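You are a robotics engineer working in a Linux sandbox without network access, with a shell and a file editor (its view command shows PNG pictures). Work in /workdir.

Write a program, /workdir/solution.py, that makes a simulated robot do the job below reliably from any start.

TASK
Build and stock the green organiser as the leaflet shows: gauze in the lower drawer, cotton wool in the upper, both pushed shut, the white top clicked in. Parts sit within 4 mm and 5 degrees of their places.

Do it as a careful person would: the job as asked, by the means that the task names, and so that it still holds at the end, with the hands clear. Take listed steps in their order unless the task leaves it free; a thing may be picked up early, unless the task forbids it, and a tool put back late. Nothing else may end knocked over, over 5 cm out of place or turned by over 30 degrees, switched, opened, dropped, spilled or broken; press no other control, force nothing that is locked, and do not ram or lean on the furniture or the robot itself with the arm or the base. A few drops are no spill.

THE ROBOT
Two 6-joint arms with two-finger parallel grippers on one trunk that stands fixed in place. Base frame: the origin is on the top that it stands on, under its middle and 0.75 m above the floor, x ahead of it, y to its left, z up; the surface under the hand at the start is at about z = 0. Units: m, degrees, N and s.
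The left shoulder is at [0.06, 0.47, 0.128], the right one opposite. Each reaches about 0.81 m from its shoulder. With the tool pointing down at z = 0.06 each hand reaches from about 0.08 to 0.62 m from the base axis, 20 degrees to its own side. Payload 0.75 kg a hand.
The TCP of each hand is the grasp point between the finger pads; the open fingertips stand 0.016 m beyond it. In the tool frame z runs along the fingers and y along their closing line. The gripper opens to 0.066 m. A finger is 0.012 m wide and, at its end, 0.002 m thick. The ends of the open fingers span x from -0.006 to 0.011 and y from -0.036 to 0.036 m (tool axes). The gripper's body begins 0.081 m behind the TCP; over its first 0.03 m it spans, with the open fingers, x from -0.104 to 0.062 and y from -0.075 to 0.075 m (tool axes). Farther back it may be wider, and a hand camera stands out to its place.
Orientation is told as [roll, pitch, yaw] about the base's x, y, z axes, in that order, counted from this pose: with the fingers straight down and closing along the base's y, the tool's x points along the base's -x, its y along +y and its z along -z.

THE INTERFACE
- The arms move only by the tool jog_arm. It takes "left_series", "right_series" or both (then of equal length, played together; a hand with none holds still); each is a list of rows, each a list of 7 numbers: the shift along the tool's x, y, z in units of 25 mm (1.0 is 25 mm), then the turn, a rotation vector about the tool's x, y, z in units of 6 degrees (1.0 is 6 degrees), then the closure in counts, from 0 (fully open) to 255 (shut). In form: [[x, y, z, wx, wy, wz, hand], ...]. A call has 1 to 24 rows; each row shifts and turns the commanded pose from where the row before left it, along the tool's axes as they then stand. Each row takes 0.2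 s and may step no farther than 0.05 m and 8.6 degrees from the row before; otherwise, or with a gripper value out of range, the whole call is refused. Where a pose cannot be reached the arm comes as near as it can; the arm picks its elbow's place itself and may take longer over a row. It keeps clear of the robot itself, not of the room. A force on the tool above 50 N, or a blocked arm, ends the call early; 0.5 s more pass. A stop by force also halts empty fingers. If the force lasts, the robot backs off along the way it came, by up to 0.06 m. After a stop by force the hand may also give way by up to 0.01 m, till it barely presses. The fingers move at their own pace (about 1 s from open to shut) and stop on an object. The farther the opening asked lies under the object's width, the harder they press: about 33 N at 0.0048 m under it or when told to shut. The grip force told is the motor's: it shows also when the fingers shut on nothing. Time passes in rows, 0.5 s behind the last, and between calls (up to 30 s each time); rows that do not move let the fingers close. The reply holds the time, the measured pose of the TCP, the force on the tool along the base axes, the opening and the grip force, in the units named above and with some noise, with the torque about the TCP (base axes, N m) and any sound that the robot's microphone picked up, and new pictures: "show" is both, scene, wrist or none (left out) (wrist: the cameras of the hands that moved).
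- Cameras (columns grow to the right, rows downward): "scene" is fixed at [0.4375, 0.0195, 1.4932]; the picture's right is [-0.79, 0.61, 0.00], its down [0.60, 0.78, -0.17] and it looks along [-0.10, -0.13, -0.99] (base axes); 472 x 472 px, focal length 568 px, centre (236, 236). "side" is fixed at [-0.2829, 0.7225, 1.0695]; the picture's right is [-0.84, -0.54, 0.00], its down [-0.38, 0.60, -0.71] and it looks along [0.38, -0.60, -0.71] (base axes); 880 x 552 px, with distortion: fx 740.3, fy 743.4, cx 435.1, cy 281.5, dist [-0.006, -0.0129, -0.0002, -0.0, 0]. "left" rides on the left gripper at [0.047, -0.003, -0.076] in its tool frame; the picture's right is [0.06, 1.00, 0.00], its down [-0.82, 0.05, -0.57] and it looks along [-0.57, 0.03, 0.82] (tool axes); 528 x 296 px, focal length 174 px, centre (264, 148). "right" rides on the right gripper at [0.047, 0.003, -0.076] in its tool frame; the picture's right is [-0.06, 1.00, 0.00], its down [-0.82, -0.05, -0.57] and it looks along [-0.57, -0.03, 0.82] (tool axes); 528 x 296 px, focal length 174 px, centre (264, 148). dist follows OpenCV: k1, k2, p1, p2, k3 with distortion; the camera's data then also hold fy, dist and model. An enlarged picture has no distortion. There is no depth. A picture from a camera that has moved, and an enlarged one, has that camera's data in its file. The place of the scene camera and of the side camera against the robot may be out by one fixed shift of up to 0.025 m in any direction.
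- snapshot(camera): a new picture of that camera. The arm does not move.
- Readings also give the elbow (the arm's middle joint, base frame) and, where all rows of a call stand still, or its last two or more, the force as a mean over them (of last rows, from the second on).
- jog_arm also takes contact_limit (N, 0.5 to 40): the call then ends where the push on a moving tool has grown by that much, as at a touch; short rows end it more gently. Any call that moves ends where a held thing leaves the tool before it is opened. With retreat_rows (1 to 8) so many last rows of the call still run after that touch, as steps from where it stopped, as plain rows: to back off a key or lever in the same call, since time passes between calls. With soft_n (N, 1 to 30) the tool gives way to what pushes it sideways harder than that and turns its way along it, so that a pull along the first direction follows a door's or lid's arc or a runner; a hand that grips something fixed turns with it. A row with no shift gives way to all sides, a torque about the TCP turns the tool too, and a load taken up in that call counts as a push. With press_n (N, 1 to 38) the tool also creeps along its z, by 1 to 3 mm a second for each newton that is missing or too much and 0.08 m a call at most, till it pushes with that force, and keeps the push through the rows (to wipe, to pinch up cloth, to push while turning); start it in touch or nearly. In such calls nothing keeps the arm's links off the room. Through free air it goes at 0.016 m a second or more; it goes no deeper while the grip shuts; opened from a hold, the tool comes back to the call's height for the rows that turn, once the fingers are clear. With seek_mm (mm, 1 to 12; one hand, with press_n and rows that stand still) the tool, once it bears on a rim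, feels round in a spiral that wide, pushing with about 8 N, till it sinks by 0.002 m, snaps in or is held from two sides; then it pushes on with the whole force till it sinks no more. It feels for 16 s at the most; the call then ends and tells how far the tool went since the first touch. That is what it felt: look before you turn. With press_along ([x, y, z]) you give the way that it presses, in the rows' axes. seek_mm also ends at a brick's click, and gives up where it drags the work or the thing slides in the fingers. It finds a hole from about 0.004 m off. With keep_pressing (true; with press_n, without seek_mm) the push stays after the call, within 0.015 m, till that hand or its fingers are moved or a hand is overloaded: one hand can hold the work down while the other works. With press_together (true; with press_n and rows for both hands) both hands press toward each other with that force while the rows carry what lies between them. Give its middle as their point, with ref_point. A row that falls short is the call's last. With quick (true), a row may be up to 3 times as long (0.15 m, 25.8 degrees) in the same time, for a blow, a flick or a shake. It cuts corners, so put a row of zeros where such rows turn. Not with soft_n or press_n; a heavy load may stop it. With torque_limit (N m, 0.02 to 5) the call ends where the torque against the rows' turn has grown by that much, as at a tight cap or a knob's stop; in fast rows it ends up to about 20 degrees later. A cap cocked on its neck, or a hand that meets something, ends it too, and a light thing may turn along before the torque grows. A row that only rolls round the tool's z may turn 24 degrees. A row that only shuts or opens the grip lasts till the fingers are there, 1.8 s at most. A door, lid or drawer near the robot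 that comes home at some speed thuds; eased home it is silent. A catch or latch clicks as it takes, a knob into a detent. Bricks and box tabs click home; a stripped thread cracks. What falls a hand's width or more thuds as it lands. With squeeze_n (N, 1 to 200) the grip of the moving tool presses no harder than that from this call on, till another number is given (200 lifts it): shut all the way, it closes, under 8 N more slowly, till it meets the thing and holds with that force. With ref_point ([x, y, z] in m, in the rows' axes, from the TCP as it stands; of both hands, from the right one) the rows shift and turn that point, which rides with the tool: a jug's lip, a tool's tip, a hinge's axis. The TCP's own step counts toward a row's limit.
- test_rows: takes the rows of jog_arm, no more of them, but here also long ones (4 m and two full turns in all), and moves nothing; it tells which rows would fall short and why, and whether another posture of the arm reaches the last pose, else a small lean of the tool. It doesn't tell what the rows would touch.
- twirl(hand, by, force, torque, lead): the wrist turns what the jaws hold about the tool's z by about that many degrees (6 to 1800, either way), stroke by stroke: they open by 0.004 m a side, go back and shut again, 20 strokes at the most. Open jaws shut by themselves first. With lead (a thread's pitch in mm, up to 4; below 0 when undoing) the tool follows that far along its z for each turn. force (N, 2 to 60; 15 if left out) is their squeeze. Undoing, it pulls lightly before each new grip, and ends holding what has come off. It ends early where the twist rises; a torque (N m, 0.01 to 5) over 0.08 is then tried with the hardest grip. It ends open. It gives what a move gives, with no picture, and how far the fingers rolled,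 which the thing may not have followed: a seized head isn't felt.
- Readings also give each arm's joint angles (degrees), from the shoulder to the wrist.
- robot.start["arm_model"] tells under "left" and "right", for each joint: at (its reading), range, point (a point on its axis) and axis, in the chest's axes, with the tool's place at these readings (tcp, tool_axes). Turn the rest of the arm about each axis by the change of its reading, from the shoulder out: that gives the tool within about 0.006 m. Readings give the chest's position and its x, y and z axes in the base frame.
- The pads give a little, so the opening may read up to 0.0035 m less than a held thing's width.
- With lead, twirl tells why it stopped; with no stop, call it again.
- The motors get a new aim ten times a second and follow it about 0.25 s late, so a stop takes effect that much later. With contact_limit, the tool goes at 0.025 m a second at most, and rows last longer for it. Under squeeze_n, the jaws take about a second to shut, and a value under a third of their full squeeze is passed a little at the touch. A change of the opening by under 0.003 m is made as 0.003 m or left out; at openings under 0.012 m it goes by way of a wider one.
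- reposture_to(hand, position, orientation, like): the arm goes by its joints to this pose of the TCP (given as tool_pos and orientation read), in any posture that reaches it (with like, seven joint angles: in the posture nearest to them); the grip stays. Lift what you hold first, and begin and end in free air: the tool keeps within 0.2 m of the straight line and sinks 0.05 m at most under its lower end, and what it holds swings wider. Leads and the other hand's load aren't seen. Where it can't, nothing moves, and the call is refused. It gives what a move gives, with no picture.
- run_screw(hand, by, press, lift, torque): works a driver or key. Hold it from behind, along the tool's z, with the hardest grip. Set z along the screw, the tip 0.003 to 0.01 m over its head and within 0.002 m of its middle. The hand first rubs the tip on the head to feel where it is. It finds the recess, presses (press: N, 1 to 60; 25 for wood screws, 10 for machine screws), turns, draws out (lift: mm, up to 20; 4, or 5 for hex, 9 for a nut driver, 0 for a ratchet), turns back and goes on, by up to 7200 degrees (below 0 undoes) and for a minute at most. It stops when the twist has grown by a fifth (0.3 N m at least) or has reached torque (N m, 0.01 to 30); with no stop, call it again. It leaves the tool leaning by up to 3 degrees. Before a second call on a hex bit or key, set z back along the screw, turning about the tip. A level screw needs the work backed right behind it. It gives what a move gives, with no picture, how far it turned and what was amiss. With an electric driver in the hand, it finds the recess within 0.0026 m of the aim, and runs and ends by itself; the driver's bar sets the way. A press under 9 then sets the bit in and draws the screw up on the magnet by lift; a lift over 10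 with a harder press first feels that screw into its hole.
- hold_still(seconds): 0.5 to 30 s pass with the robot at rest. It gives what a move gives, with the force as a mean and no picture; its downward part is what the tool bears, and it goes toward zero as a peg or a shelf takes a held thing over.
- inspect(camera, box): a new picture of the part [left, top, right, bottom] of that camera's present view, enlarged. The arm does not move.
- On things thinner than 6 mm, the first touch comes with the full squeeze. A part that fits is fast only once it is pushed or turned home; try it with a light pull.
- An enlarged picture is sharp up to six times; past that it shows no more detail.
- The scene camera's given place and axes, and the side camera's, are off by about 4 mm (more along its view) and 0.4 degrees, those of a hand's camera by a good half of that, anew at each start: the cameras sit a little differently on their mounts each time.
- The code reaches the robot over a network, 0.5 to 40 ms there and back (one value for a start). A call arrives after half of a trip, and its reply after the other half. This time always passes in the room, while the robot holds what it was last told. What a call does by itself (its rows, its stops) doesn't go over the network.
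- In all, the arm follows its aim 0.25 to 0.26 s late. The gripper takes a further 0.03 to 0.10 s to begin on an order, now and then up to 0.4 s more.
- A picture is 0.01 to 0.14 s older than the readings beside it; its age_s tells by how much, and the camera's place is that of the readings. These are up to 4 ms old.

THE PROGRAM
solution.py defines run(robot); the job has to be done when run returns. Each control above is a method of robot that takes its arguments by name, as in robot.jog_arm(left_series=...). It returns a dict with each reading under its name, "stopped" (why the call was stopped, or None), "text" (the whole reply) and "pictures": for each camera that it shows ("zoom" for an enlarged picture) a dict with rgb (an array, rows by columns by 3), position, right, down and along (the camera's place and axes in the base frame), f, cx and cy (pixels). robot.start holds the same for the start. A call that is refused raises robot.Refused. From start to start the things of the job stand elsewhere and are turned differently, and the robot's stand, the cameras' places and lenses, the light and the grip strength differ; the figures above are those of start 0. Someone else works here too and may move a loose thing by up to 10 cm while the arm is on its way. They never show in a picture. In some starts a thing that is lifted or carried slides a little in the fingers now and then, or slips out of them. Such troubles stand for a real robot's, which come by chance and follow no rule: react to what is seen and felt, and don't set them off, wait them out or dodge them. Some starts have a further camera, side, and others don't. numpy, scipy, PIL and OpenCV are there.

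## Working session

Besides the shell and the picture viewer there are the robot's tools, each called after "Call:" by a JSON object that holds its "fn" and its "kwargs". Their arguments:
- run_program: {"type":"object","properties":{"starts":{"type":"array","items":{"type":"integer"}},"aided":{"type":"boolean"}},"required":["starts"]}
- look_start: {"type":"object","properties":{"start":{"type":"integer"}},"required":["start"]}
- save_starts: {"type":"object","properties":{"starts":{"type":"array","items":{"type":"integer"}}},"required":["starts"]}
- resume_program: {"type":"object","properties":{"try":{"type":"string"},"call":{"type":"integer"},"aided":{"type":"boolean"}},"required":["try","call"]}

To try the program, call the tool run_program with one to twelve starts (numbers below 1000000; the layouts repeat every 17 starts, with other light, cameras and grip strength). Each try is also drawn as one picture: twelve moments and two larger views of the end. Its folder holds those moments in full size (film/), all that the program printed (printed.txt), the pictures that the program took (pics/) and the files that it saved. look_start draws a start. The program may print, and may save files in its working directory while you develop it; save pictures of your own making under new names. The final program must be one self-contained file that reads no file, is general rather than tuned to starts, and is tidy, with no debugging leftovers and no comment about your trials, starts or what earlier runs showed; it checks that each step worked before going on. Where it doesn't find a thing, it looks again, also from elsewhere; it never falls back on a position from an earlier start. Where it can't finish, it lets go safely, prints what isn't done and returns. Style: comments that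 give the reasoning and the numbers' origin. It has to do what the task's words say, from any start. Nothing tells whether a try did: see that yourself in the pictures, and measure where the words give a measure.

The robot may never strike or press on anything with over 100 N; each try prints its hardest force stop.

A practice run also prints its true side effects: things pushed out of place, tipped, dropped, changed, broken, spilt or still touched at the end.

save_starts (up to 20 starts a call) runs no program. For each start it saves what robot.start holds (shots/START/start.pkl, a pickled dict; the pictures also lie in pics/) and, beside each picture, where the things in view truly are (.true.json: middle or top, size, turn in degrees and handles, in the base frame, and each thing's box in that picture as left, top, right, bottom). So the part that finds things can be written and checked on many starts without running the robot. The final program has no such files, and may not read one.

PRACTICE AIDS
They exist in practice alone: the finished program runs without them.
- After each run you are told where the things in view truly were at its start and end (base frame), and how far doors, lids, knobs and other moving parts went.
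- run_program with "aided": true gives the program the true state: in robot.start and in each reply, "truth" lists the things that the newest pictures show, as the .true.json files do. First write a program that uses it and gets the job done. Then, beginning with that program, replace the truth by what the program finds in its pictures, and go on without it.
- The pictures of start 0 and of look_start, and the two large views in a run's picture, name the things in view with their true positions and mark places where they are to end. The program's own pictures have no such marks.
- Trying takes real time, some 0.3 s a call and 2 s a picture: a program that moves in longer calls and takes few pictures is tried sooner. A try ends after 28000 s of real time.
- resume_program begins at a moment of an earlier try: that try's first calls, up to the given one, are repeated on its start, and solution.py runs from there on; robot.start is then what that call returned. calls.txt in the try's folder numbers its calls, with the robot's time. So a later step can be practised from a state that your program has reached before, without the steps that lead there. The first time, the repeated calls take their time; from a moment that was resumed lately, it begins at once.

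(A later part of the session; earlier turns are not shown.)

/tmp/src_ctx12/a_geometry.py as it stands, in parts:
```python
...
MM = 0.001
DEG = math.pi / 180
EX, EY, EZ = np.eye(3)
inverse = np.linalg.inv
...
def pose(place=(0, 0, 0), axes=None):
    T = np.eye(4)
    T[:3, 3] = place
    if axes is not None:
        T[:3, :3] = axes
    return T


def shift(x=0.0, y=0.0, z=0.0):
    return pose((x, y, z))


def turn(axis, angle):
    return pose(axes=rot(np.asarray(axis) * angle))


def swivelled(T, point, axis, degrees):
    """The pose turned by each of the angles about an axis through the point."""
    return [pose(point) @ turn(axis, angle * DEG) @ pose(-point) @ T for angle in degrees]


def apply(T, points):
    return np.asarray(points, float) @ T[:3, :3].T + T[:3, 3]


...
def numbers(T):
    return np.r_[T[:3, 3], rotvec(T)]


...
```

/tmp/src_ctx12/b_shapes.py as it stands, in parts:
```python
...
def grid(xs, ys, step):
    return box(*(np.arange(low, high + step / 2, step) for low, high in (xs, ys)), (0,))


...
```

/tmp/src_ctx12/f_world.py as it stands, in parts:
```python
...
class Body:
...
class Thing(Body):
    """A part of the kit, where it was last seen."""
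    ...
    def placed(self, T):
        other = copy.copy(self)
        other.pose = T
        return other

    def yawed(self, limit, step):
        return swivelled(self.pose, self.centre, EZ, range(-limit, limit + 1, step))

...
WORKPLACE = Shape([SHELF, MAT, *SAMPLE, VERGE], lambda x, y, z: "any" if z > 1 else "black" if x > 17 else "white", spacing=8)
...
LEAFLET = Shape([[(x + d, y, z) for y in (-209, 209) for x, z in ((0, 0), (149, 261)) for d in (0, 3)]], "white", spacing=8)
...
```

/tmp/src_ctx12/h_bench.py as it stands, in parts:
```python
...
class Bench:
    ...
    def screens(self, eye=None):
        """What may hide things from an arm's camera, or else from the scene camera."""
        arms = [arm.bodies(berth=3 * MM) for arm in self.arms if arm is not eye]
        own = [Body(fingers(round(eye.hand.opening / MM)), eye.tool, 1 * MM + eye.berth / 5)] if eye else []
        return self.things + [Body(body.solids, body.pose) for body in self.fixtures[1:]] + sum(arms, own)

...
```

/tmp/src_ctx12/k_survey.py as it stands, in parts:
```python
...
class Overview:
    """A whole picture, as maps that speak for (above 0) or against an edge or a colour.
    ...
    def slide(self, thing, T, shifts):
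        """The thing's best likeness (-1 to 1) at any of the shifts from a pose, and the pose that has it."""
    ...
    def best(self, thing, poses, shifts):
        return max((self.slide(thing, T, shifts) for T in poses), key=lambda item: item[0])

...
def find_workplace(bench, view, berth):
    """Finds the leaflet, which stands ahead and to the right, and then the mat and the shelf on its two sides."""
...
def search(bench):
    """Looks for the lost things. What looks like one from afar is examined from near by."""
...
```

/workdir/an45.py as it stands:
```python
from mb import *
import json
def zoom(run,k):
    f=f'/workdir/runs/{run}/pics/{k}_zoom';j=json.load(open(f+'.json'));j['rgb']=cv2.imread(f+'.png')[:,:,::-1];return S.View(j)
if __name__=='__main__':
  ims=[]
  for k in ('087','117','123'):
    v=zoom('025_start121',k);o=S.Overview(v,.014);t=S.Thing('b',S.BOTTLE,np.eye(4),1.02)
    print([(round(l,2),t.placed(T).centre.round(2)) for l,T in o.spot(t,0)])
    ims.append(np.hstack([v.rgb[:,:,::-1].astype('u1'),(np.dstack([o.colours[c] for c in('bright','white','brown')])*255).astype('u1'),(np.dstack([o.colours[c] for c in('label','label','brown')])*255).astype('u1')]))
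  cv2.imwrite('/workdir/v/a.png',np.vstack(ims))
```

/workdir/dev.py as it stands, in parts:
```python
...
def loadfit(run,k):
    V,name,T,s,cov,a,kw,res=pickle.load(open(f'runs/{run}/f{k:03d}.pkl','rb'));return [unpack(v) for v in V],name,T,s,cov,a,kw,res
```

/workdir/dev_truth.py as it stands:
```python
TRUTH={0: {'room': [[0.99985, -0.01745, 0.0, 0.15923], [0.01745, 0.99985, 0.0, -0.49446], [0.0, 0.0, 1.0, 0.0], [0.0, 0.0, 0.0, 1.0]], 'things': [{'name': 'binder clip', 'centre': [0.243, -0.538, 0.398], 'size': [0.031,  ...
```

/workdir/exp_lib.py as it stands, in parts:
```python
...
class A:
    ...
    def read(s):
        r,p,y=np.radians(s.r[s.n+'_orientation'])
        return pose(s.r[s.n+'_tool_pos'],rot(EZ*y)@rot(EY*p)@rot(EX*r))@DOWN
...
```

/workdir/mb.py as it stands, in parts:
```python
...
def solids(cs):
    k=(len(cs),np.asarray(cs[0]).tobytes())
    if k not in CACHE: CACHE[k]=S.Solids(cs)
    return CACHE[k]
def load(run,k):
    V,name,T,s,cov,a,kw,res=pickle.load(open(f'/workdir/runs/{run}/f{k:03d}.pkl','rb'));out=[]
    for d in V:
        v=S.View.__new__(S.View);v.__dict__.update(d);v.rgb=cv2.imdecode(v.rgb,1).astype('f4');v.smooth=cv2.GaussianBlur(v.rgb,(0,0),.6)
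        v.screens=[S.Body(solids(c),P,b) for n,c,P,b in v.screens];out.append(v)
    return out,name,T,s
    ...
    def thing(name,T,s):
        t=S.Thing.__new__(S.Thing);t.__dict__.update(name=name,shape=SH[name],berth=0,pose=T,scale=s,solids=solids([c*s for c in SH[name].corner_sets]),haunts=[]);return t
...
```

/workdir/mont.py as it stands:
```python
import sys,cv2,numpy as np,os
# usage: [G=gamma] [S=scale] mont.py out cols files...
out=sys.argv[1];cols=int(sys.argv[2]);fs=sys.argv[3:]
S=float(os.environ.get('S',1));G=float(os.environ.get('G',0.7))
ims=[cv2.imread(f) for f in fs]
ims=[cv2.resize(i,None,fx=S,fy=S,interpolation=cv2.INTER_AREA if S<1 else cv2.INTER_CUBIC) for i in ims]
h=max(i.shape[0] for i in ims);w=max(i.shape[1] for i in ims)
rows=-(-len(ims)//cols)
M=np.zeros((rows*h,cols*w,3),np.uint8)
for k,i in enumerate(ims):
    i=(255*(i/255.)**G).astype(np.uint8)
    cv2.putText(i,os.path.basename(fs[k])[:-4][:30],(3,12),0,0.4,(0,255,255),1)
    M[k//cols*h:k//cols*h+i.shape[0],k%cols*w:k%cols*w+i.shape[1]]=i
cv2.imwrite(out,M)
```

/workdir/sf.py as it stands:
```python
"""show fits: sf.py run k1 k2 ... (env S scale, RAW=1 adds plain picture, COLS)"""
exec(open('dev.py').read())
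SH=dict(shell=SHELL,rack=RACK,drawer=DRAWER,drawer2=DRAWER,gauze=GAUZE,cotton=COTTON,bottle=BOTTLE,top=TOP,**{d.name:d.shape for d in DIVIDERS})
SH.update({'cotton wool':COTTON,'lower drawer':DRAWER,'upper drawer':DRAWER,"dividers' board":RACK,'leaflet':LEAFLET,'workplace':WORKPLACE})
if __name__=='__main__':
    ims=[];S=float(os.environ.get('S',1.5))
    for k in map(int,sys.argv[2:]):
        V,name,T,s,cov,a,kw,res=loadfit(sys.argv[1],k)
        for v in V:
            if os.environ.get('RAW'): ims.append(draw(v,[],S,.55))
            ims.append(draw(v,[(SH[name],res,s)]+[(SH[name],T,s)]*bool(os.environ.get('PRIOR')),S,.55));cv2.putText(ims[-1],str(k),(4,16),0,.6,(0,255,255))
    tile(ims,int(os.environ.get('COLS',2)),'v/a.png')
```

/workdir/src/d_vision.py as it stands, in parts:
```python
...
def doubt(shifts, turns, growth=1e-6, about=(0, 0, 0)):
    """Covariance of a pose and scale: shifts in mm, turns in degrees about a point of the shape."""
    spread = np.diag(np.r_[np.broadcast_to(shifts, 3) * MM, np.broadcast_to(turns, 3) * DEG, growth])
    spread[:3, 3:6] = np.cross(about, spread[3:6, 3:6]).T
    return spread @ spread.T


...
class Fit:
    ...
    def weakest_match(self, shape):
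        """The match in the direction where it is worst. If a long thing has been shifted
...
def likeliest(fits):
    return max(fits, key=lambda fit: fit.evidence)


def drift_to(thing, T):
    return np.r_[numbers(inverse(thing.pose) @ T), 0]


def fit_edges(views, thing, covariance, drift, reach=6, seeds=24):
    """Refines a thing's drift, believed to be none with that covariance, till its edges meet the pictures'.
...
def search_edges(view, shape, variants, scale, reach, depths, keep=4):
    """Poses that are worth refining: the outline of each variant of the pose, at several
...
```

```bash
cd /workdir && cat src/d_vision.py
```

```text
# --------------------------------------------------------------------------------------
# Pictures, and fitting a shape's edges to them
# --------------------------------------------------------------------------------------

class View:
    """A picture with its camera. `camera` is the pose of (right, down, along) in the frame
    in which things are to be measured; `screens` are the bodies that may hide things."""

    def __init__(self, picture, camera=None, screens=()):
        self.rgb = np.asarray(picture["rgb"], np.float32)
        self.f = float(picture["f"])
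        self.centre = np.array([picture["cx"], picture["cy"]], float) - 0.5   # to pixel indices
        self.size = np.array(self.rgb.shape[1::-1])
        self.camera = given_camera(picture) if camera is None else camera
        self.screens = list(screens)
        self.smooth = cv2.GaussianBlur(self.rgb, (0, 0), 0.6)

    def pixels(self, points):
        local = apply(inverse(self.camera), points)
        depth = local[..., 2:]
        return np.where(depth > 0.01, local[..., :2] / np.maximum(depth, 0.01) * self.f + self.centre, -1e4)

    def rays(self, pixels):
        flat = (np.asarray(pixels, float) - self.centre) / self.f
        return np.concatenate([flat, np.ones_like(flat[..., :1])], -1) @ self.camera[:3, :3].T

    def at_height(self, pixels, z):
        rays = self.rays(pixels)
        return self.camera[:3, 3] + rays * (z - self.camera[2, 3]) / rays[..., 2:]

    def shows(self, points, border=3):
        pixels = self.pixels(points)
        shown = ((pixels >= border) & (pixels < self.size - 1 - border)).all(-1)
        for body in self.screens:
            back = inverse(body.pose)
            shown[shown] = ~body.solids.cut(apply(back, self.camera[:3, 3]), apply(back, points[shown]), body.berth)
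        return shown

    def but(self, **changes):
        other = copy.copy(self)
        other.__dict__.update(changes)
        return other

    def shrunk(self, factor):
        rgb = cv2.resize(self.rgb, None, fx=1 / factor, fy=1 / factor, interpolation=cv2.INTER_AREA)
        return self.but(rgb=rgb, smooth=cv2.GaussianBlur(rgb, (0, 0), 0.6), size=np.array(rgb.shape[1::-1]),
                        f=self.f / factor, centre=(self.centre + 0.5) / factor - 0.5)

    def without(self, *bodies):
        return self.but(screens=[body for body in self.screens if body not in bodies])

    def edges(self, shape, T, scale):
        """The shape's edge points in view: their indices, pixels and normals in the picture."""
        index = shape.edges_seen(apply(inverse(T), self.camera[:3, 3]) / scale)
        index = index[self.shows(apply(T, shape.points[index] * scale))]
        points = apply(T, shape.points[index] * scale)
        pixels = self.pixels(points)
        tangents = self.pixels(points + MM * shape.along[index] @ T[:3, :3].T) - pixels
        return index, pixels, unit(tangents)[:, ::-1] * (1, -1)

    def skin(self, shape, T, scale):
        """Each of the shape's colours that is in view, with the pixels at which it should show."""
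        index = shape.skin_seen(apply(inverse(T), self.camera[:3, 3]) / scale)
        index = index[self.shows(apply(T, shape.skin[index] * scale))]
        pixels, colours = self.pixels(apply(T, shape.skin[index] * scale)), shape.colours[index]
        return [(name, pixels[colours == name]) for name in np.unique(colours) if name != "any"]


def given_camera(picture):
    u, _, vt = np.linalg.svd(np.array([picture["right"], picture["down"], picture["along"]], float).T)
    return pose(picture["position"], u @ vt)


def sample(image, pixels):
    """The image between its pixels, at an array of (column, row)."""
    flat = pixels.reshape(-1, 2).astype(np.float32)
    padded = np.resize(flat, (-(-len(flat) // 1000), 1000, 2))   # remap limits a map's sides
    values = cv2.remap(image, padded, None, cv2.INTER_LINEAR, borderMode=cv2.BORDER_REPLICATE)
    return values.reshape(-1, *image.shape[2:])[:len(flat)].reshape(*pixels.shape[:-1], *image.shape[2:])


def colour_maps(view):
    """How well each pixel fits each colour that the models name, from 0 to 1."""
    def ramp(values, no, yes):
        return np.clip((values - no) / (yes - no), 0, 1)

    log = np.log(view.smooth + 5)
    light = log.mean(-1)
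    tint = log - light[..., None]
    chroma = np.abs(tint).max(-1)
    cast = np.median(tint[chroma <= max(0.15, np.percentile(chroma, 20))], axis=0)   # most of the room is grey
    red, green, blue = np.moveaxis(tint - cast, -1, 0)
    green, warm, light = green - (red + blue) / 2, red - blue, light - np.percentile(light, 97)
    grey, blue = ramp(green, 0.14, 0.07) * ramp(abs(warm - 0.03), 0.3, 0.14), ramp(warm + green.clip(0), -0.2, -0.45)
    white, bright = grey * ramp(light, -1.15, -0.75), grey * ramp(light, -0.45, -0.2)
    return {"green": ramp(green, 0.08, 0.17), "knob": ramp(green, 0.06, 0.15), "white": white, "bright": bright,
            "pale": (white + bright) / 2, "black": ramp(light, -0.6, -1.0), "wood": ramp(warm, 0.15, 0.33),
            "brown": ramp(warm, 0.05, 0.2) * ramp(light, -0.6, -0.95),
            "label": np.maximum(white, blue) * ndimage.maximum_filter(ndimage.uniform_filter(blue, 4), 31)}


def edge_motion(view, shape, T, scale, index, pixels, normals):
    """The edge points' weights, and how each moves across its edge with the shape's shift, turn and growth."""
    local = shape.points[index] * scale
    points = apply(T, local)
    eye_frame = apply(inverse(view.camera), points)
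    pull = np.c_[normals, -(normals * eye_frame[:, :2]).sum(1) / eye_frame[:, 2]] * view.f / eye_frame[:, 2:]
    pull = pull @ view.camera[:3, :3].T @ T[:3, :3]
    # Points that crowd together in the picture tell no more than a few would.
    apart = np.linalg.norm(view.pixels(points + 3 * MM * shape.along[index] @ T[:3, :3].T) - pixels, axis=1)
    return shape.weight[index] * np.minimum(apart / 4, 1), np.c_[pull, np.cross(local, pull), (local * pull).sum(1)]


def edge_offers(view, shape, T, scale, reach):
    """Across each visible edge point of the shape, the picture's strongest edges within `reach` px:
    their offsets (px) and merits (0 to 1), followed by what edge_motion gives."""
    index, pixels, normals = view.edges(shape, T, scale)
    if len(index) < 3:
        return None
    offsets = np.arange(-reach - 1, reach + 1.01, 0.5)
    lengthwise = normals[:, None, None, ::-1] * (-1, 1) * np.array([-2, -1, 0, 1, 2])[:, None]
    spots = pixels[:, None, None] + normals[:, None, None] * offsets[:, None, None] + lengthwise
    profile = sample(view.smooth, spots).mean(2)
    slope = profile[:, 2:] - profile[:, :-2]
    shade = slope.mean(-1)
    strength = np.sqrt(shade ** 2 + 2 * ((slope - shade[..., None]) ** 2).sum(-1))
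    before, here, after = strength[:, :-2], strength[:, 1:-1], strength[:, 2:]
    place = offsets[2:-2] + 0.25 * (after - before) / np.maximum(2 * here - before - after, 1e-6)
    contrast = here / (profile[:, 2:-2].mean(-1) + 20)
    merit = np.where((here >= before) & (here > after), contrast ** 2 / (contrast ** 2 + 0.03 ** 2), 0)
    merit *= np.sqrt(here / (here.max(1, keepdims=True) + 1e-6))

    points = apply(T, shape.points[index] * scale)
    lighter = ((view.pixels(points + MM * shape.lighter[index] @ T[:3, :3].T) - pixels) * normals).sum(1)
    merit *= np.where(shade[:, 1:-1] * np.sign(lighter)[:, None] < -0.7 * here, 0.35, 1)
    best = np.argsort(-merit, axis=1)[:, :4]
    return (np.take_along_axis(place, best, 1), np.take_along_axis(merit, best, 1),
            *edge_motion(view, shape, T, scale, index, pixels, normals))


def doubt(shifts, turns, growth=1e-6, about=(0, 0, 0)):
    """Covariance of a pose and scale: shifts in mm, turns in degrees about a point of the shape."""
    spread = np.diag(np.r_[np.broadcast_to(shifts, 3) * MM, np.broadcast_to(turns, 3) * DEG, growth])
    spread[:3, 3:6] = np.cross(about, spread[3:6, 3:6]).T
    return spread @ spread.T


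CHANCE = 0.3             # the share of a shape's edges that a wrong pose finds in a busy picture


@dataclass
class Fit:
    pose: np.ndarray
    scale: float
    match: float = 0.0            # share of the expected edges that a picture shows; of several, the worst
    support: float = 0.0          # weighted number of edge points found, likewise
    covariance: np.ndarray = None
    evidence: float = -np.inf     # support beyond what chance gives, less a price for straying from the belief
    drift: np.ndarray = None      # shift, turn and growth from the belief, for one view after another
    view: View = None             # the first of the views

    @property
    def is_sound(self):
        return self.match > 0.42 and self.support > 12

    def beats(self, other):
        return self.evidence > 1.2 * other.evidence + 5

    def weakest_match(self, shape):
        """The match in the direction where it is worst. If a long thing has been shifted
        lengthwise, its sides still match, but its ends do not."""
        offers = self.view and edge_offers(self.view, shape, self.pose, self.scale, 3)
        if not offers:
            return 0.0
        place, merit, weight, _ = offers
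        normals = self.view.edges(shape, self.pose, self.scale)[2]
        met = edges_met(place, merit, 1.5)
        return eigh((normals.T * weight * met) @ normals + np.eye(2), (normals.T * weight) @ normals + 2 * np.eye(2))[0][0]

    def has_slid(self, shape):
        """Would the shape fit much better up to 100 mm farther along its length?"""
        def evidence(step):
            offers = edge_offers(self.view, shape, self.pose @ pose(step * MM * lengthwise), self.scale, 4)
            return (edges_met(*offers[:2], 2.5) - CHANCE) @ offers[2] if offers else 0.0

        lengthwise = np.eye(3)[np.argmax(shape.high - shape.low)]
        return max(evidence(step) for step in range(-99, 100, 3) if abs(step) > 10) > 1.2 * evidence(0) + 5


def edges_met(place, merit, blur):
    return (merit * np.exp(-0.5 * (place / blur) ** 2)).max(1)


def likeliest(fits):
    return max(fits, key=lambda fit: fit.evidence)


def drift_to(thing, T):
    return np.r_[numbers(inverse(thing.pose) @ T), 0]


def fit_edges(views, thing, covariance, drift, reach=6, seeds=24):
    """Refines a thing's drift, believed to be none with that covariance, till its edges meet the pictures'.

    Thin walls give double edges and so false minima; several seeds are annealed side by side.
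    """
    fit = failure = Fit(thing.pose, thing.scale, covariance=covariance, drift=0 * drift)
    random = np.random.default_rng(0)
    # Neighbouring points err alike, so their pull is reckoned as that of points 1.5 px in doubt.
    stiffness = inverse(covariance) * 1.5 ** 2
    for span, count in ((reach, seeds), (max(3, reach / 2), seeds // 2 + 1), (2, 1)):
        offers = [edge_offers(view, thing.shape, thing.pose @ small(d), thing.scale * (1 + d[6]), span)
                  for view, d in zip(views, drift.reshape(-1, 7))]
        if None in offers:
            return failure
        places, merits, weights, motions = zip(*offers)
        place, merit, weight, motion = *map(np.concatenate, (places, merits, weights)), block_diag(*motions)
        seed_spread = inverse((motion.T * weight) @ motion / weight.sum() * 16 / span ** 2 + stiffness / 2)
        steps = random.standard_normal((count, len(drift))) @ np.linalg.cholesky((seed_spread + seed_spread.T) / 2).T
        steps[0] = 0
        for blur in np.geomspace(span / 2.5, 0.6, 8):
            miss = place - (steps @ motion.T)[..., None]
            share = merit * np.exp(-0.5 * np.minimum((miss / blur) ** 2, 60))
            met = share.max(-1)
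            share *= (weight / (share.sum(-1) + 0.15))[..., None]
            normal = (motion.T * share.sum(-1)[:, None]) @ motion + stiffness
            pull = (share * miss).sum(-1) @ motion - (drift + steps) @ stiffness
            steps += np.linalg.solve(normal, pull[..., None])[..., 0]
        evidence = (met - CHANCE) @ weight - 0.3 * np.einsum("si,ij,sj->s", drift + steps, stiffness, drift + steps)
        best = np.argmax(evidence)
        drift = np.ravel([[*numbers(small(d) @ small(step)), d[6] + step[6]]
                          for d, step in zip(drift.reshape(-1, 7), steps[best].reshape(-1, 7))])
        supports = block_diag(*weights) @ met[best]
        fit = Fit(thing.pose @ small(drift), thing.scale * (1 + drift[6]), min(supports / list(map(sum, weights))), min(supports),
                  inverse(normal[best]) * 1.5 ** 2, evidence[best], drift, views[0])
    return fit


def edge_maps(view, blur):
    """How near each pixel lies to an edge of each of eight directions, less the clutter there."""
    log = np.log(view.smooth + 20)   # makes edges equally strong in dim and in bright light
    dx, dy = (cv2.Sobel(log, cv2.CV_32F, *order, scale=1 / 8) for order in ((1, 0), (0, 1)))
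    xx, yy, xy = ((a * b).mean(-1) for a, b in ((dx, dx), (dy, dy), (dx, dy)))
    angle = 0.5 * np.arctan2(2 * xy, xx - yy)
    merit = (xx + yy) / (xx + yy + 0.04 ** 2)
    maps = np.dstack([cv2.GaussianBlur(merit * np.cos(angle - k * math.pi / 8) ** 16, (0, 0), blur) for k in range(8)])
    return (maps - 0.7 * maps.mean(-1, keepdims=True)) * max(blur, 1)


def direction_of(normals):
    return np.round(np.arctan2(normals[..., 1], normals[..., 0]) * 8 / math.pi).astype(int) % 8


def search_edges(view, shape, variants, scale, reach, depths, keep=4):
    """Poses that are worth refining: the outline of each variant of the pose, at several
    relative distances, is slid over the picture by up to `reach` px."""
    pad = reach + 60
    maps = np.pad(edge_maps(view, 1.6), ((pad, pad), (pad, pad), (0, 0)))
    steps = np.arange(-reach, reach + 1, 2)
    slides = ((steps[:, None] * maps.shape[1] + steps) * 8).ravel()
    typical = variants[len(variants) // 2]
    index = view.edges(shape, typical, scale)[0]
    index = index[shape.weight[index] > 0.5]
    if len(index) < 8:
        return []
    index = index[np.linspace(0, len(index) - 1, min(len(index), 400)).astype(int)]
    middle, eye = apply(typical, shape.points[index].mean(0) * scale), view.camera[:3, 3]
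    found = []
    for variant, depth in itertools.product(variants, depths):
        T = pose((middle - eye) * (depth - 1)) @ variant
        points = apply(T, shape.points[index] * scale)
        pixels = view.pixels(points)
        tangents = view.pixels(points + MM * shape.along[index] @ T[:3, :3].T) - pixels
        columns, rows = (np.clip(pixels.round(), -59, view.size + 58).astype(int) + pad).T
        cells = (rows * maps.shape[1] + columns) * 8 + direction_of(tangents[:, ::-1] * (1, -1))
        score = maps.ravel()[slides[:, None] + cells].mean(1).reshape(len(steps), -1)
        score *= 1 - 0.15 * np.add.outer(steps ** 2, steps ** 2) / reach ** 2   # along a straight edge, all slides do alike
        peaks = np.argwhere((score == ndimage.maximum_filter(score, 3)) & (score >= 0.85 * score.max()))
        found += [(score[r, c], T, np.array([steps[c], steps[r]])) for r, c in peaks]
    chosen = []
    for _, T, slide in sorted(found, key=lambda item: -item[0]):
        if len(chosen) < keep and all(norm(slide - other) > 4 for _, other in chosen):
            chosen.append((T, slide))
    poses = []
    for T, slide in chosen:
        old, new = unit(view.rays([view.pixels(middle), view.pixels(middle) + slide]))
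        poses.append(pose(eye, rot(np.cross(old, new))) @ pose(-eye) @ T)
    return poses


def locate(view, thing, covariance, reach=0, variants=None, depths=(1,)):
    """Fits a thing near where it is believed to be; with `reach` (px) its outline is searched for first."""
    view = view.without(thing)
    stray = thing.shape.roughness * view.f / norm(thing.centre - view.camera[:3, 3])
    if stray > 1:
        view, reach = view.shrunk(stray), round(reach / stray)
    starts = [thing.pose]
    if reach:
        starts += search_edges(view, thing.shape, variants or [thing.pose], thing.scale, reach, depths)
    best = likeliest(fit_edges([view], thing, covariance, drift_to(thing, start)) for start in starts)
    return fit_edges([view], thing, covariance, best.drift, 4)


def triangulate(views, thing, covariance, *search):
    """Fits a thing to each of two views and to both at once. Returns the best fit and the part of the drift that it tells."""
    halves, both = (slice(7), slice(7, 14)), [view.without(thing) for view in views]
    singles = [locate(view, thing, covariance[half, half], *search) for view, half in zip(views, halves)]
    joint = [fit_edges(both, thing, covariance, np.concatenate([fit.drift for fit in singles]), 4)]
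    if joint[0].match < 0.65:
        # One view alone is easily wrong about the distance.
        for (view, half, fit), farther in itertools.product(zip(views, halves, singles), (-0.04, -0.02, 0, 0.02, 0.04)):
            drift = drift_to(thing, pose(farther * (thing.centre - view.camera[:3, 3])) @ fit.pose)
            drifts = covariance[:, half] @ np.linalg.solve(covariance[half, half], drift)
            joint.append(fit_edges(both, thing, covariance, drifts, seeds=12))
    fits = [*zip(singles, halves), *zip(joint, itertools.repeat(slice(14)))]
    return max(fits, key=lambda item: (item[0].is_sound, item[0].evidence))
```

```bash
cd /workdir && cat > an76.py <<'E'
exec(open('dev.py').read())
exec(open('dev_truth.py').read())
for k in range(17):
    R,L=map(np.array,(TRUTH[k]['room'],TRUTH[k]['leaflet']))
    print(k,(numbers(inverse(R)@L)*[1e3,1e3,1e3,57.3,57.3,57.3])[[0,1,5]].round(1),(numbers(R)*[1e3,1e3,1e3,57.3,57.3,57.3])[[0,1,5]].round(1))
E
python3 an76.py; head -21 dev.py | cut -c1-220; cat par.sh; grep -n "def furnish" -A8 src/h_bench.py
```

```text
0 [358.1 196.5  -3.3] [ 159.2 -494.5    1. ]
1 [354.  188.3   2.5] [ 193.2 -439.5    1. ]
2 [365.1 191.3  -2. ] [ 244.8 -452.4    3. ]
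3 [357.4 171.4  -0.4] [ 226.5 -434.9    2. ]
4 [358.9 189.8   2.4] [ 192. -453.    0.]
5 [361.7 196.2   0.8] [ 265.8 -412.9    6. ]
6 [359.1 165.    0.5] [ 240.4 -406.4    5. ]
7 [365.1 201.8   0.3] [ 197. -426.    0.]
8 [368.6 201.   -0.5] [ 196. -456.    0.]
9 [363.6 195.8  -0.9] [ 178.2 -453.9   -5. ]
10 [365.6 202.7   0.3] [ 236.4 -475.4    5. ]
11 [363.7 204.6  -0.2] [ 187.5 -462.7   -3. ]
12 [366.4 203.3   0. ] [ 179.5 -460.7   -3. ]
13 [357.1 183.2   1.9] [ 251.4 -406.4    5. ]
14 [360.8 170.3   1.6] [ 194.6 -519.1   -2. ]
15 [368.7 195.8  -0.8] [ 235.4 -492.4    5. ]
16 [367.8 201.5  -0.4] [ 170.3 -451.3   -4. ]
import pickle,sys,time,glob,json,os
for f in sorted(glob.glob('/workdir/src/[a-z]_*.py')): exec(compile(open(f).read(),f,'exec'))
np.set_printoptions(precision=2,suppress=True,linewidth=200)
U6=np.array([1e3,1e3,1e3,1/DEG,1/DEG,1/DEG])
def draw(view,items,S=2,G=0.7,r=5):
    im=(255*(np.clip(view.rgb[:,:,::-1],0,255)/255)**G).astype('u1');im=cv2.resize(im,None,fx=S,fy=S,interpolation=cv2.INTER_CUBIC)
    for k,(shape,T,s) in enumerate(items):
        i,px,n=view.edges(shape,T,s)
        for p in px: cv2.circle(im,tuple(np.round(((p+.5)*S-.5)*8).astype(int)),r,[(0,0,255),(255,0,255),(0,200,255),(255,80,0)][k%4],-1,cv2.LINE_AA,3)
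    return im
def tile(ims,cols,out):
    h=max(i.shape[0] for i in ims);w=max(i.shape[1] for i in ims);M=np.zeros((-(-len(ims)//cols)*h,cols*w,3),'u1')
    for k,i in enumerate(ims): M[k//cols*h:k//cols*h+i.shape[0],k%cols*w:k%cols*w+i.shape[1]]=i
    cv2.imwrite(out,M)
def read_pose(r,n):
    a,b,c=np.radians(r[n+'_orientation']);return pose(r[n+'_tool_pos'],rot(EZ*c)@rot(EY*b)@rot(EX*a))@DOWN
def unpack(d):
    v=View.__new__(View);v.__dict__.update(d);v.rgb=cv2.imdecode(d['rgb'],1).astype('f4');v.smooth=cv2.GaussianBlur(v.rgb,(0,0),.6)
    v.screens=[]
    for n,c,T,b in d['screens']: B=Body(Solids(c),T,b);B.name=n;v.screens.append(B)
    return v
#!/bin/bash
# par.sh script args... : runs halves in parallel
s=$1; shift; a=("$@"); h=$(( (${#a[@]}+1)/2 ))
export OMP_NUM_THREADS=1 OPENBLAS_NUM_THREADS=1
timeout -s INT ${T:-550} python3 $s "${a[@]:0:$h}" > /tmp/o1 2>&1 &
timeout -s INT ${T:-550} python3 $s "${a[@]:$h}" > /tmp/o2 2>&1; wait; cat /tmp/o1 /tmp/o2 | cut -c1-${W:-220}
57:    def furnish(self, workplace, leaflet):
58-        self.workplace = workplace
59-        self.fixtures = [Body(TABLE, shift(z=self.table)), Body(MAST, pose(), 5 * MM), leaflet]
60-        self.fixtures += [Body(PEDESTAL, pose(arm.chain.shoulder)) for arm in self.arms]
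61-        self.fixtures += [Body(solids, workplace, leaflet.berth) for solids in FURNITURE]
62-
63-    def bodies(self, but=None):
64-        missed = [self.shell] if self.shell in self.lost else []   # as a rule it has only been nudged
65-        return [body for body in self.fixtures + self.boards + self.unseen + self.things + missed if body is not but]
```

```bash
cd /workdir && cat an48.py | head -30; cat > mkws.py <<'E'
exec(open('dev.py').read())
import re
out=[];seen=set()
for f in sorted(glob.glob('runs/0[23]*/printed.txt'))[::-1]:
    r=f.split('/')[1];n=int(r.split('start')[1])
    ks=[int(k) for k in re.findall(r'fit (\d+) leaflet',open(f).read())]
    for i,k in enumerate(ks):
        if (n,i) in seen and i==0 or not os.path.exists(f'runs/{r}/f{k:03d}.pkl'): continue
        seen.add((n,i));out.append((r,k,n,i))
pickle.dump(out,open('ws.pkl','wb'));print(len(out))
E
python3 mkws.py
```

```text
"""workplace benchmark"""
from an45 import *
from solution import box,Shape
cams=pickle.load(open('cams.pkl','rb'))
def make(w):
    s=Shape([S.SHELF,S.MAT,*S.SAMPLE,box((17-w,17),(204,1027),(-2,-1))],lambda x,y,z:'any' if z>1 else 'black' if x>17 else 'white',spacing=8);s.weight[s.points[:,2]<-1e-4]=0;return s
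W=[S.WORKPLACE]+([make(40),make(25)] if not os.environ.get('ONE') else [])
class B:
    def furnish(s,T,l): s.T,s.l=T,l
for a in sys.argv[1:]:
    out=[]
    for S.WORKPLACE in W:
        b=B()
        if '_' in a:
            n=int(a.split('start')[1]);k=int(re.findall(r'fit (\d+) leaflet',open(f'runs/{a}/printed.txt').read())[-1]);V,_,T,_=load(a,k);v=V[0];b.table=T[2,3]
        else:
            n=int(a);P,sc=S.true_shell(n);st=pickle.load(open(f'shots/{n}/start.pkl','rb'));v=S.View(st['pictures']['scene'],cams[n],[S.Thing('s',S.SHELL,P,sc)]);b.table=P[2,3]
        S.find_workplace(b,v,.005);R=np.array(S.TRUTH[n%17]['room']);P=np.array([[0,0,0],[.41,.55,0]])
        out.append(((S.apply(b.T,P)-S.apply(R,P))[:,:2].ravel()*1e3).round().astype(int))
    if np.abs(out).max()>8: print(a[-3:],n%17,*out,flush=True)
125
```

```bash
cd /workdir && cat > an77.py <<'E'
"""workplace benchmark on the runs' pictures: an77.py part"""
exec(open('dev.py').read())
exec(open('dev_truth.py').read())
if os.path.exists('alt.py'): exec(open('alt.py').read())
cases=pickle.load(open('ws.pkl','rb'))
class B:
    def furnish(s,T,l): s.T,s.l=T,l
_loc=locate
def locate(view,thing,*a,**k):
    f=_loc(view,thing,*a,**k);LOG.append((thing.pose,f));return f
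P=np.array([[0,0,0],[.41,.55,0]]);t0=time.time();E=[]
for r,k,n,i in cases[int(sys.argv[1])::2]:
    LOG=[];V,_,T,*_=loadfit(r,k);b=B();b.table=T[2,3]
    find_workplace(b,V[0],.005);R=np.array(TRUTH[n%17]['room'])
    err=lambda T:((apply(T,P)-apply(R,P))[:,:2].ravel()*1e3).round().astype(int)
    E.append((i,np.abs(err(b.T)).max()))
    if np.abs(err(b.T)).max()>(12 if i else 32) or len(LOG)==2 and np.abs(err(LOG[-1][0])-err(b.T)).max()>16: print(r,k,n%17,'coarse',err(LOG[-1][0]),'fine',err(b.T),round(LOG[-1][1].match,2),flush=True)
E=np.array(E);print('mean',E[E[:,0]>0,1].mean(),E[E[:,0]==0,1].mean(),(time.time()-t0)/len(E))
E
rm -f alt.py; ./par.sh an77.py 0 1
```

```text
034_start195 1 8 coarse [ 18 -19  -5  -3] fine [15 -4 21 -8] 0.45
034_start194 1 7 coarse [ 34 -40  -9 -11] fine [ 10 -15   6 -12] 0.35
034_start188 1 1 coarse [-16   9   5  -7] fine [ 7  6 14  1] 0.32
034_start143 1 7 coarse [  5 -26 -20  -8] fine [-4 -7 -8 -4] 0.34
032_start193 27 6 coarse [ 0 -2 -8  3] fine [  0  -5 -14   4] 0.35
032_start188 51 1 coarse [-30  10  -5  -8] fine [-3 -4  4 -9] 0.37
030_start178 1 8 coarse [-16  31  22   0] fine [13 -7 14 -7] 0.38
030_start173 1 3 coarse [ -5 -29 -34 -10] fine [ -4 -13 -15  -5] 0.37
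030_start171 1 1 coarse [-37  19 -22   7] fine [-5  1 -3  0] 0.35
027_start164 1 11 coarse [  7 -36 -17 -17] fine [ -5 -19 -12 -13] 0.32
027_start156 27 3 coarse [ -2 -27 -33  -7] fine [ -6  -6 -11  -3] 0.4
026_start144 27 8 coarse [ 31 -21  -7   5] fine [ 9 -4 -1  2] 0.3
026_start137 1 1 coarse [-28  11  -5  -7] fine [ 0  0  8 -5] 0.32
026_start121 1 2 coarse [ 21 -12  19 -11] fine [ 31  -9  39 -14] 0.4
025_start121 27 2 coarse [ 11 -34 -13 -18] fine [ 3  3  9 -1] 0.34
025_start105 1 3 coarse [ 2 14 -5 18] fine [ -1   9 -22  24] 0.31
024_start111 1 9 coarse [ 37 -28   9  -4] fine [ 14 -17  16 -19] 0.32
024_start103 1 1 coarse [-42  21 -18   3] fine [-15   9  -7   3] 0.33
021_start18 27 1 coarse [-34  15 -15   1] fine [ 9 -9  4 -5] 0.33
mean 8.0625 14.425531914893616 1.2018336644248357
034_start195 27 8 coarse [ 20  35 -11  58] fine [ 6 59  4 60] 0.3
034_start188 27 1 coarse [-27   9  -4  -8] fine [ -2  -5   5 -10] 0.35
034_start143 27 7 coarse [ 19 -17 -18   8] fine [-7 -3 -9 -1] 0.33
030_start178 27 8 coarse [ 17 -18 -11   2] fine [10  1  8  3] 0.37
030_start173 27 3 coarse [  2 -31 -34  -8] fine [ 1 -7 -8 -1] 0.4
027_start164 27 11 coarse [ 10 -22 -15  -3] fine [ 5 -5 -3  1] 0.33
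027_start156 1 3 coarse [ 10  -7 -25  16] fine [ 3 11 -2 15] 0.37
026_start145 1 9 coarse [  6 -24 -20  -2] fine [-5 -5 -4 -6] 0.33
026_start144 1 8 coarse [ 24 -18  -6   3] fine [16  0 11  4] 0.35
026_start143 27 7 coarse [ 18 -18 -18   8] fine [-7 -3 -9 -2] 0.34
026_start137 27 1 coarse [-27   9  -6  -6] fine [-4  6  3  1] 0.27
025_start112 1 10 coarse [ 35 -22  -8   3] fine [13  7  9  9] 0.3
025_start105 27 3 coarse [  1 -21 -34   2] fine [-3 -3 -9  1] 0.37
024_start103 27 1 coarse [-32   9  -7  -9] fine [-4 -3  4 -9] 0.36
023_start104 27 2 coarse [  9 -11   6  -9] fine [ 9 -2 15 -6] 0.29
mean 7.96078431372549 12.727272727272727 1.263411521911621
```

```bash
cd /workdir && cat > an78.py <<'E'
"""workplace: candidates and their scores"""
exec(open('dev.py').read())
exec(open('dev_truth.py').read())
cases=pickle.load(open('ws.pkl','rb'))
P=np.array([[0,0,0],[.41,.55,0]]);out=[]
for r,k,n,i in cases[int(sys.argv[1])::2]:
    V,_,T,s,cov,a,kw,L=loadfit(r,k);V,*_=loadfit(r,k+1);view=V[0];R=np.array(TRUTH[n%17]['room'])
    err=lambda T:((apply(T,P)-apply(R,P))[:,:2].ravel()*1e3).round().astype(int)
    thing=Thing("workplace", WORKPLACE, L @ shift(-0.363, -0.183), 1.0);o=Overview(view,T[2,3]);c=[]
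    for y in (-40,-20,0,20,40):
        t=thing.placed(thing.pose@shift(y=y*MM))
        for st in [t.pose]+search_edges(view,WORKPLACE,t.yawed(4,1),1.,8,(1,)):
            u=t.placed(st);f=fit_edges([view],t,doubt((12, 12, 1), (0.2, 0.2, 2), about=thing.solids.middle),drift_to(t,st))
            c.append((np.abs(err(f.pose)).max(),f.evidence,f.support,o.slide(thing,f.pose,np.zeros((1,3)))[0],f.weakest_match(WORKPLACE)))
    out.append((r,k,i,np.array(c)))
pickle.dump(out,open(f'/tmp/ws{sys.argv[1]}.pkl','wb'))
E
./par.sh an78.py 0 1; cat > /tmp/t.py <<'E'
import pickle,numpy as np
np.set_printoptions(precision=2,suppress=True,linewidth=200)
o=sum((pickle.load(open(f'/tmp/ws{k}.pkl','rb')) for k in (0,1)),[]);M=[]
for r,k,i,c in o:
    lim=c[:,0].min()+12;g=c[:,0]<lim;w=c[:,0]>lim+10
    M.append(c[g,1:].max(0)-c[w,1:].max(0))
    if M[-1][0]<5 or c[c[:,1].argmax(),0]>(14 if i else 32): print(r,k,i,c[:,0].min(),c[c[:,1].argmax(),0],M[-1])
M=np.array(M);print(np.sort(M,0)[:8].T,M.mean(0))
E
python3 /tmp/t.py
```

```text
032_start188 51 1 7.0 32.0 [-3.43 -2.91 -0.01 -0.05]
030_start174 1 0 3.0 21.0 [1.93 2.58 0.1  0.08]
030_start170 1 0 12.0 12.0 [4.85 5.47 0.14 0.06]
026_start137 1 0 5.0 8.0 [ 1.98  2.51  0.08 -0.  ]
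025_start121 27 1 9.0 28.0 [ 5.06  7.33  0.17 -0.03]
025_start105 1 0 14.0 15.0 [3.11 4.06 0.1  0.1 ]
024_start103 1 0 13.0 13.0 [1.13 2.93 0.02 0.02]
034_start189 27 1 7.0 10.0 [3.9  7.   0.18 0.05]
034_start188 27 1 6.0 28.0 [-2.31 -2.8   0.03 -0.07]
026_start137 27 1 6.0 34.0 [-1.43 -2.1  -0.04 -0.01]
023_start104 27 1 14.0 15.0 [11.6  10.61  0.21  0.04]
[[-3.43 -2.31 -1.43  1.13  1.93  1.98  3.11  3.9 ]
 [-2.91 -2.8  -2.1   2.51  2.58  2.93  2.99  4.06]
 [-0.16 -0.15 -0.04 -0.01 -0.01  0.    0.01  0.02]
 [-0.09 -0.07 -0.07 -0.05 -0.03 -0.03 -0.01 -0.01]] [15.56 15.97  0.16  0.07]
```

```bash
cd /workdir && S=1.5 python3 sf.py 034_start188 28; cp v/a.png v/b.png;  S=1.5 python3 sf.py 025_start121 28; S=1 python3 mont.py v/c.png 2 v/b.png v/a.png
```

```text
(no output)
```

View /workdir/v/c.png

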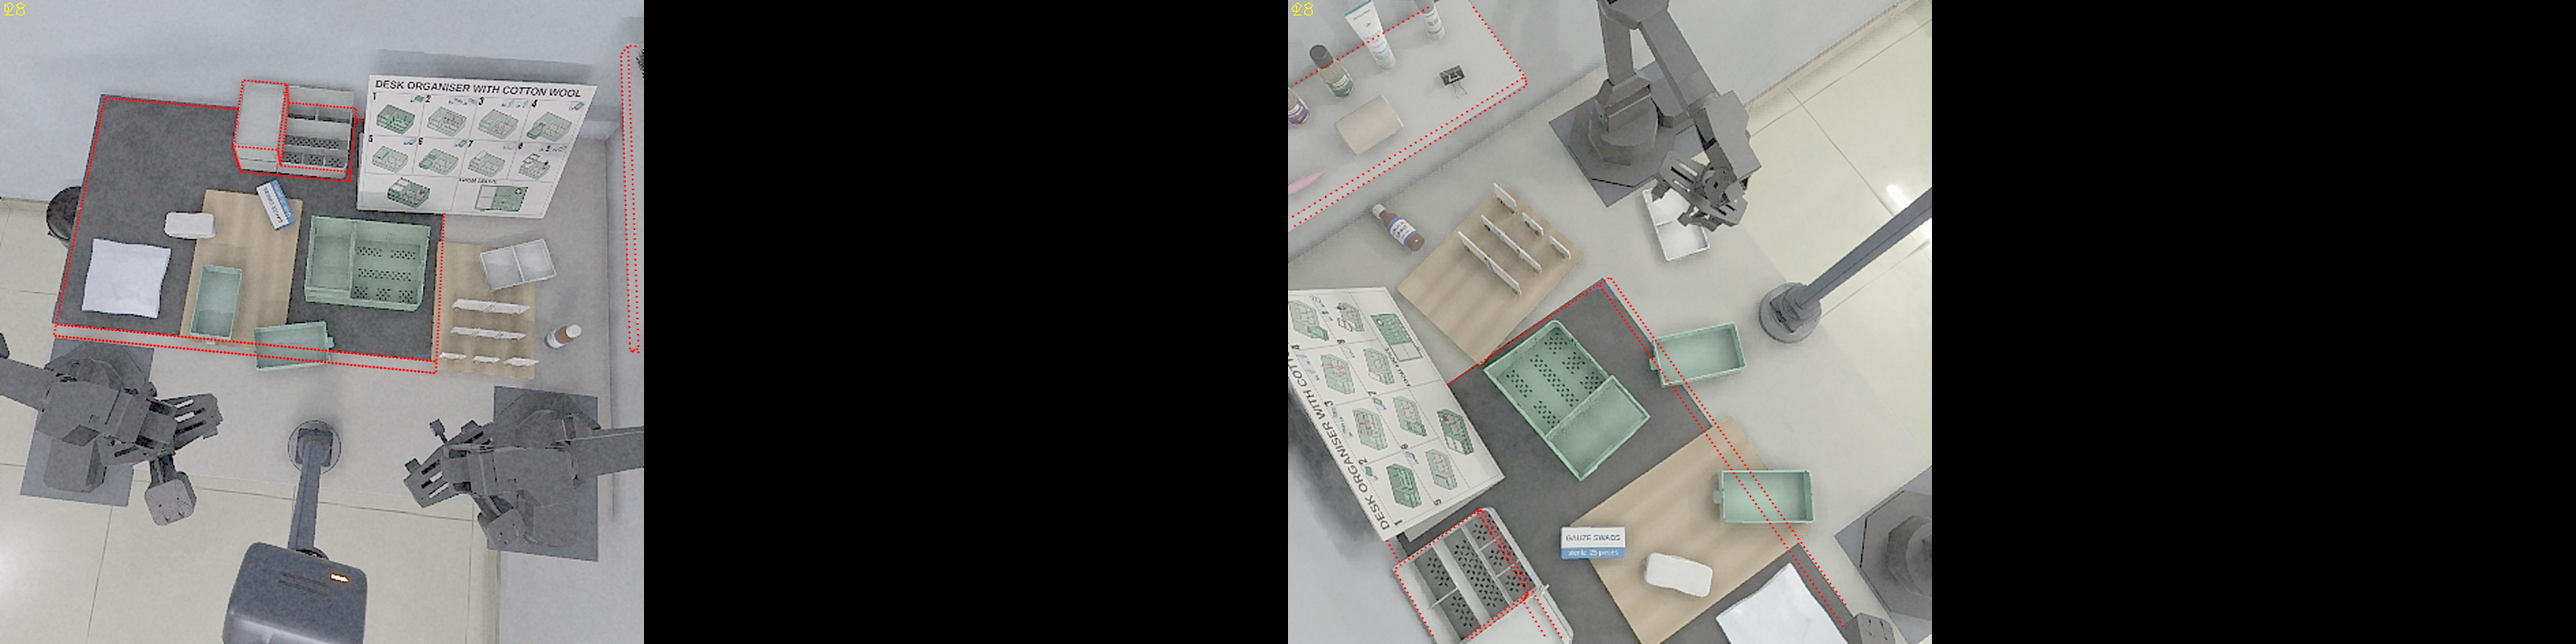

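```bash
cd /workdir && cat >> /tmp/t.py <<'E'
for w in (0,30,60,100,200):
    e=np.array([(i,c[(c[:,1]+w*c[:,3]).argmax(),0]) for r,k,i,c in o]);print(w,np.sort(e[e[:,0]>0,1])[-6:],e[e[:,0]>0,1].mean(),np.sort(e[e[:,0]==0,1])[-5:])
E
python3 /tmp/t.py | tail -5
cat > alt.py <<'E'
def find_workplace(bench, view, berth):
    def find(thing, ahead, aside, turns):
        around, overview = grid((-ahead, ahead), (-aside, aside), 4 * MM), Overview(view, bench.table)
        guesses = sorted((overview.slide(thing, T, around) for T in thing.yawed(turns, 1)), key=lambda item: -item[0])
        covariance = doubt((12, 12, 1), (0.2, 0.2, 2), about=thing.solids.middle)
        thing.pose = likeliest(locate(view, thing.placed(T), covariance, 6) for _, T in guesses[:9]).pose
        view.screens.append(Body(thing.solids, thing.pose))
        return thing

    leaflet = find(Thing("leaflet", LEAFLET, shift(0.55, -0.25, bench.table), 1.0, berth), 0.2, 0.2, 18)
    bench.furnish(find(Thing("workplace", WORKPLACE, leaflet.pose @ shift(-0.363, -0.185), 1.0), 0.016, 0.032, 4).pose, leaflet)
E
./par.sh an77.py 0 1
```

```text
0 [14. 15. 28. 28. 32. 34.] 8.716417910447761 [22. 23. 23. 25. 29.]
30 [14. 14. 15. 30. 32. 34.] 8.343283582089553 [21. 21. 22. 23. 29.]
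60 [13. 14. 14. 16. 30. 34.] 8.08955223880597 [21. 21. 22. 23. 27.]
100 [11. 13. 14. 14. 16. 34.] 7.746268656716418 [21. 21. 22. 23. 27.]
200 [14. 14. 16. 23. 34. 36.] 8.35820895522388 [22. 23. 26. 27. 27.]
032_start193 27 6 coarse [-35  17  -3  -3] fine [  0  -5 -14   4] 0.26
mean 8.1875 13.914893617021276 4.53015539002797
034_start195 27 8 coarse [-31  38  13   2] fine [ 7  4 13 -1] 0.22
034_start188 27 1 coarse [  0   2 -38  28] fine [-28  -5 -23  -9] 0.22
030_start177 27 7 coarse [-30  17 -11   3] fine [ -4  -3 -14   4] 0.35
023_start104 27 2 coarse [-25  51  20  18] fine [ 9 -2 15 -6] 0.21
mean 7.549019607843137 13.545454545454545 4.676348128626423
```

```bash
cd /workdir && cat > alt.py <<'E'
def find_workplace(bench, view, berth):
    leaflet = Thing("leaflet", LEAFLET, shift(0.55, -0.25, bench.table), 1.0, berth)
    leaflet.pose = Overview(view, bench.table).best(leaflet, leaflet.yawed(18, 1), grid((-0.2, 0.2), (-0.2, 0.2), 4 * MM))[1]
    leaflet.pose = locate(view, leaflet, doubt((12, 12, 1), (0.2, 0.2, 2)), 12, leaflet.yawed(4, 1)).pose
    view.screens.append(Body(leaflet.solids, leaflet.pose))
    stand = np.array([0.362, 0.19, 0])
    workplace = Thing("workplace", WORKPLACE, leaflet.pose @ pose(-stand), 1.0)
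    covariance = doubt((6, 15, 1), (0.2, 0.2, 2), about=stand)
    if os.environ['M']=='a':
        T=locate(view, workplace, covariance, 14, swivelled(workplace.pose, leaflet.centre, EZ, range(-4,5))).pose
    else:
        guesses = (leaflet.pose @ shift(y=aside * MM) @ turn(EZ, yaw * DEG) @ pose(-stand) for aside in range(-24, 25, 12) for yaw in (-3, -1, 1, 3))
        T=likeliest(fit_edges([view], workplace, covariance, drift_to(workplace, T)) for T in guesses).pose
    bench.furnish(T, leaflet)
E
M=a ./par.sh an77.py 0 1 | awk '/mean/ || 1' | python3 -c "
import sys,re
for l in sys.stdin:
    m=re.search(r'fine \[(.*)\]',l)
    if not m or max(abs(int(x)) for x in m[1].split())>(12 if int(l.split()[1])>1 else 30): print(l,end='')"; M=b ./par.sh an77.py 0 1
```

```text
032_start193 27 6 coarse [  2 -25  -7 -20] fine [  0  -4 -14   4] 0.35
mean 7.8125 13.680851063829786 1.004250204752362
034_start195 27 8 coarse [11 16 18 10] fine [ 7  5 14 -1] 0.37
026_start108 27 6 coarse [ -5 -19  -5 -20] fine [-10  -1 -15   2] 0.46
025_start108 27 6 coarse [ -8 -18  -5 -20] fine [-10  -3 -16   1] 0.45
023_start104 27 2 coarse [11  3 27 -8] fine [10 -2 15 -6] 0.29
mean 7.431372549019608 12.363636363636363 1.0507323242002917
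032_start193 27 6 coarse [342 202 342 202] fine [  0  -5 -14   4] 0.65
025_start114 27 12 coarse [387 184 396 176] fine [13 -8 13 -8] 0.52
mean 8.3125 13.72340425531915 1.6333805720011394
034_start195 27 8 coarse [374 203 384 196] fine [ 7  5 14 -1] 0.63
026_start108 27 6 coarse [342 203 352 197] fine [-10  -1 -15   2] 0.54
023_start104 27 2 coarse [369 205 389 191] fine [15 -3 16 -3] 0.59
mean 7.1568627450980395 12.454545454545455 1.7108462395206574
```

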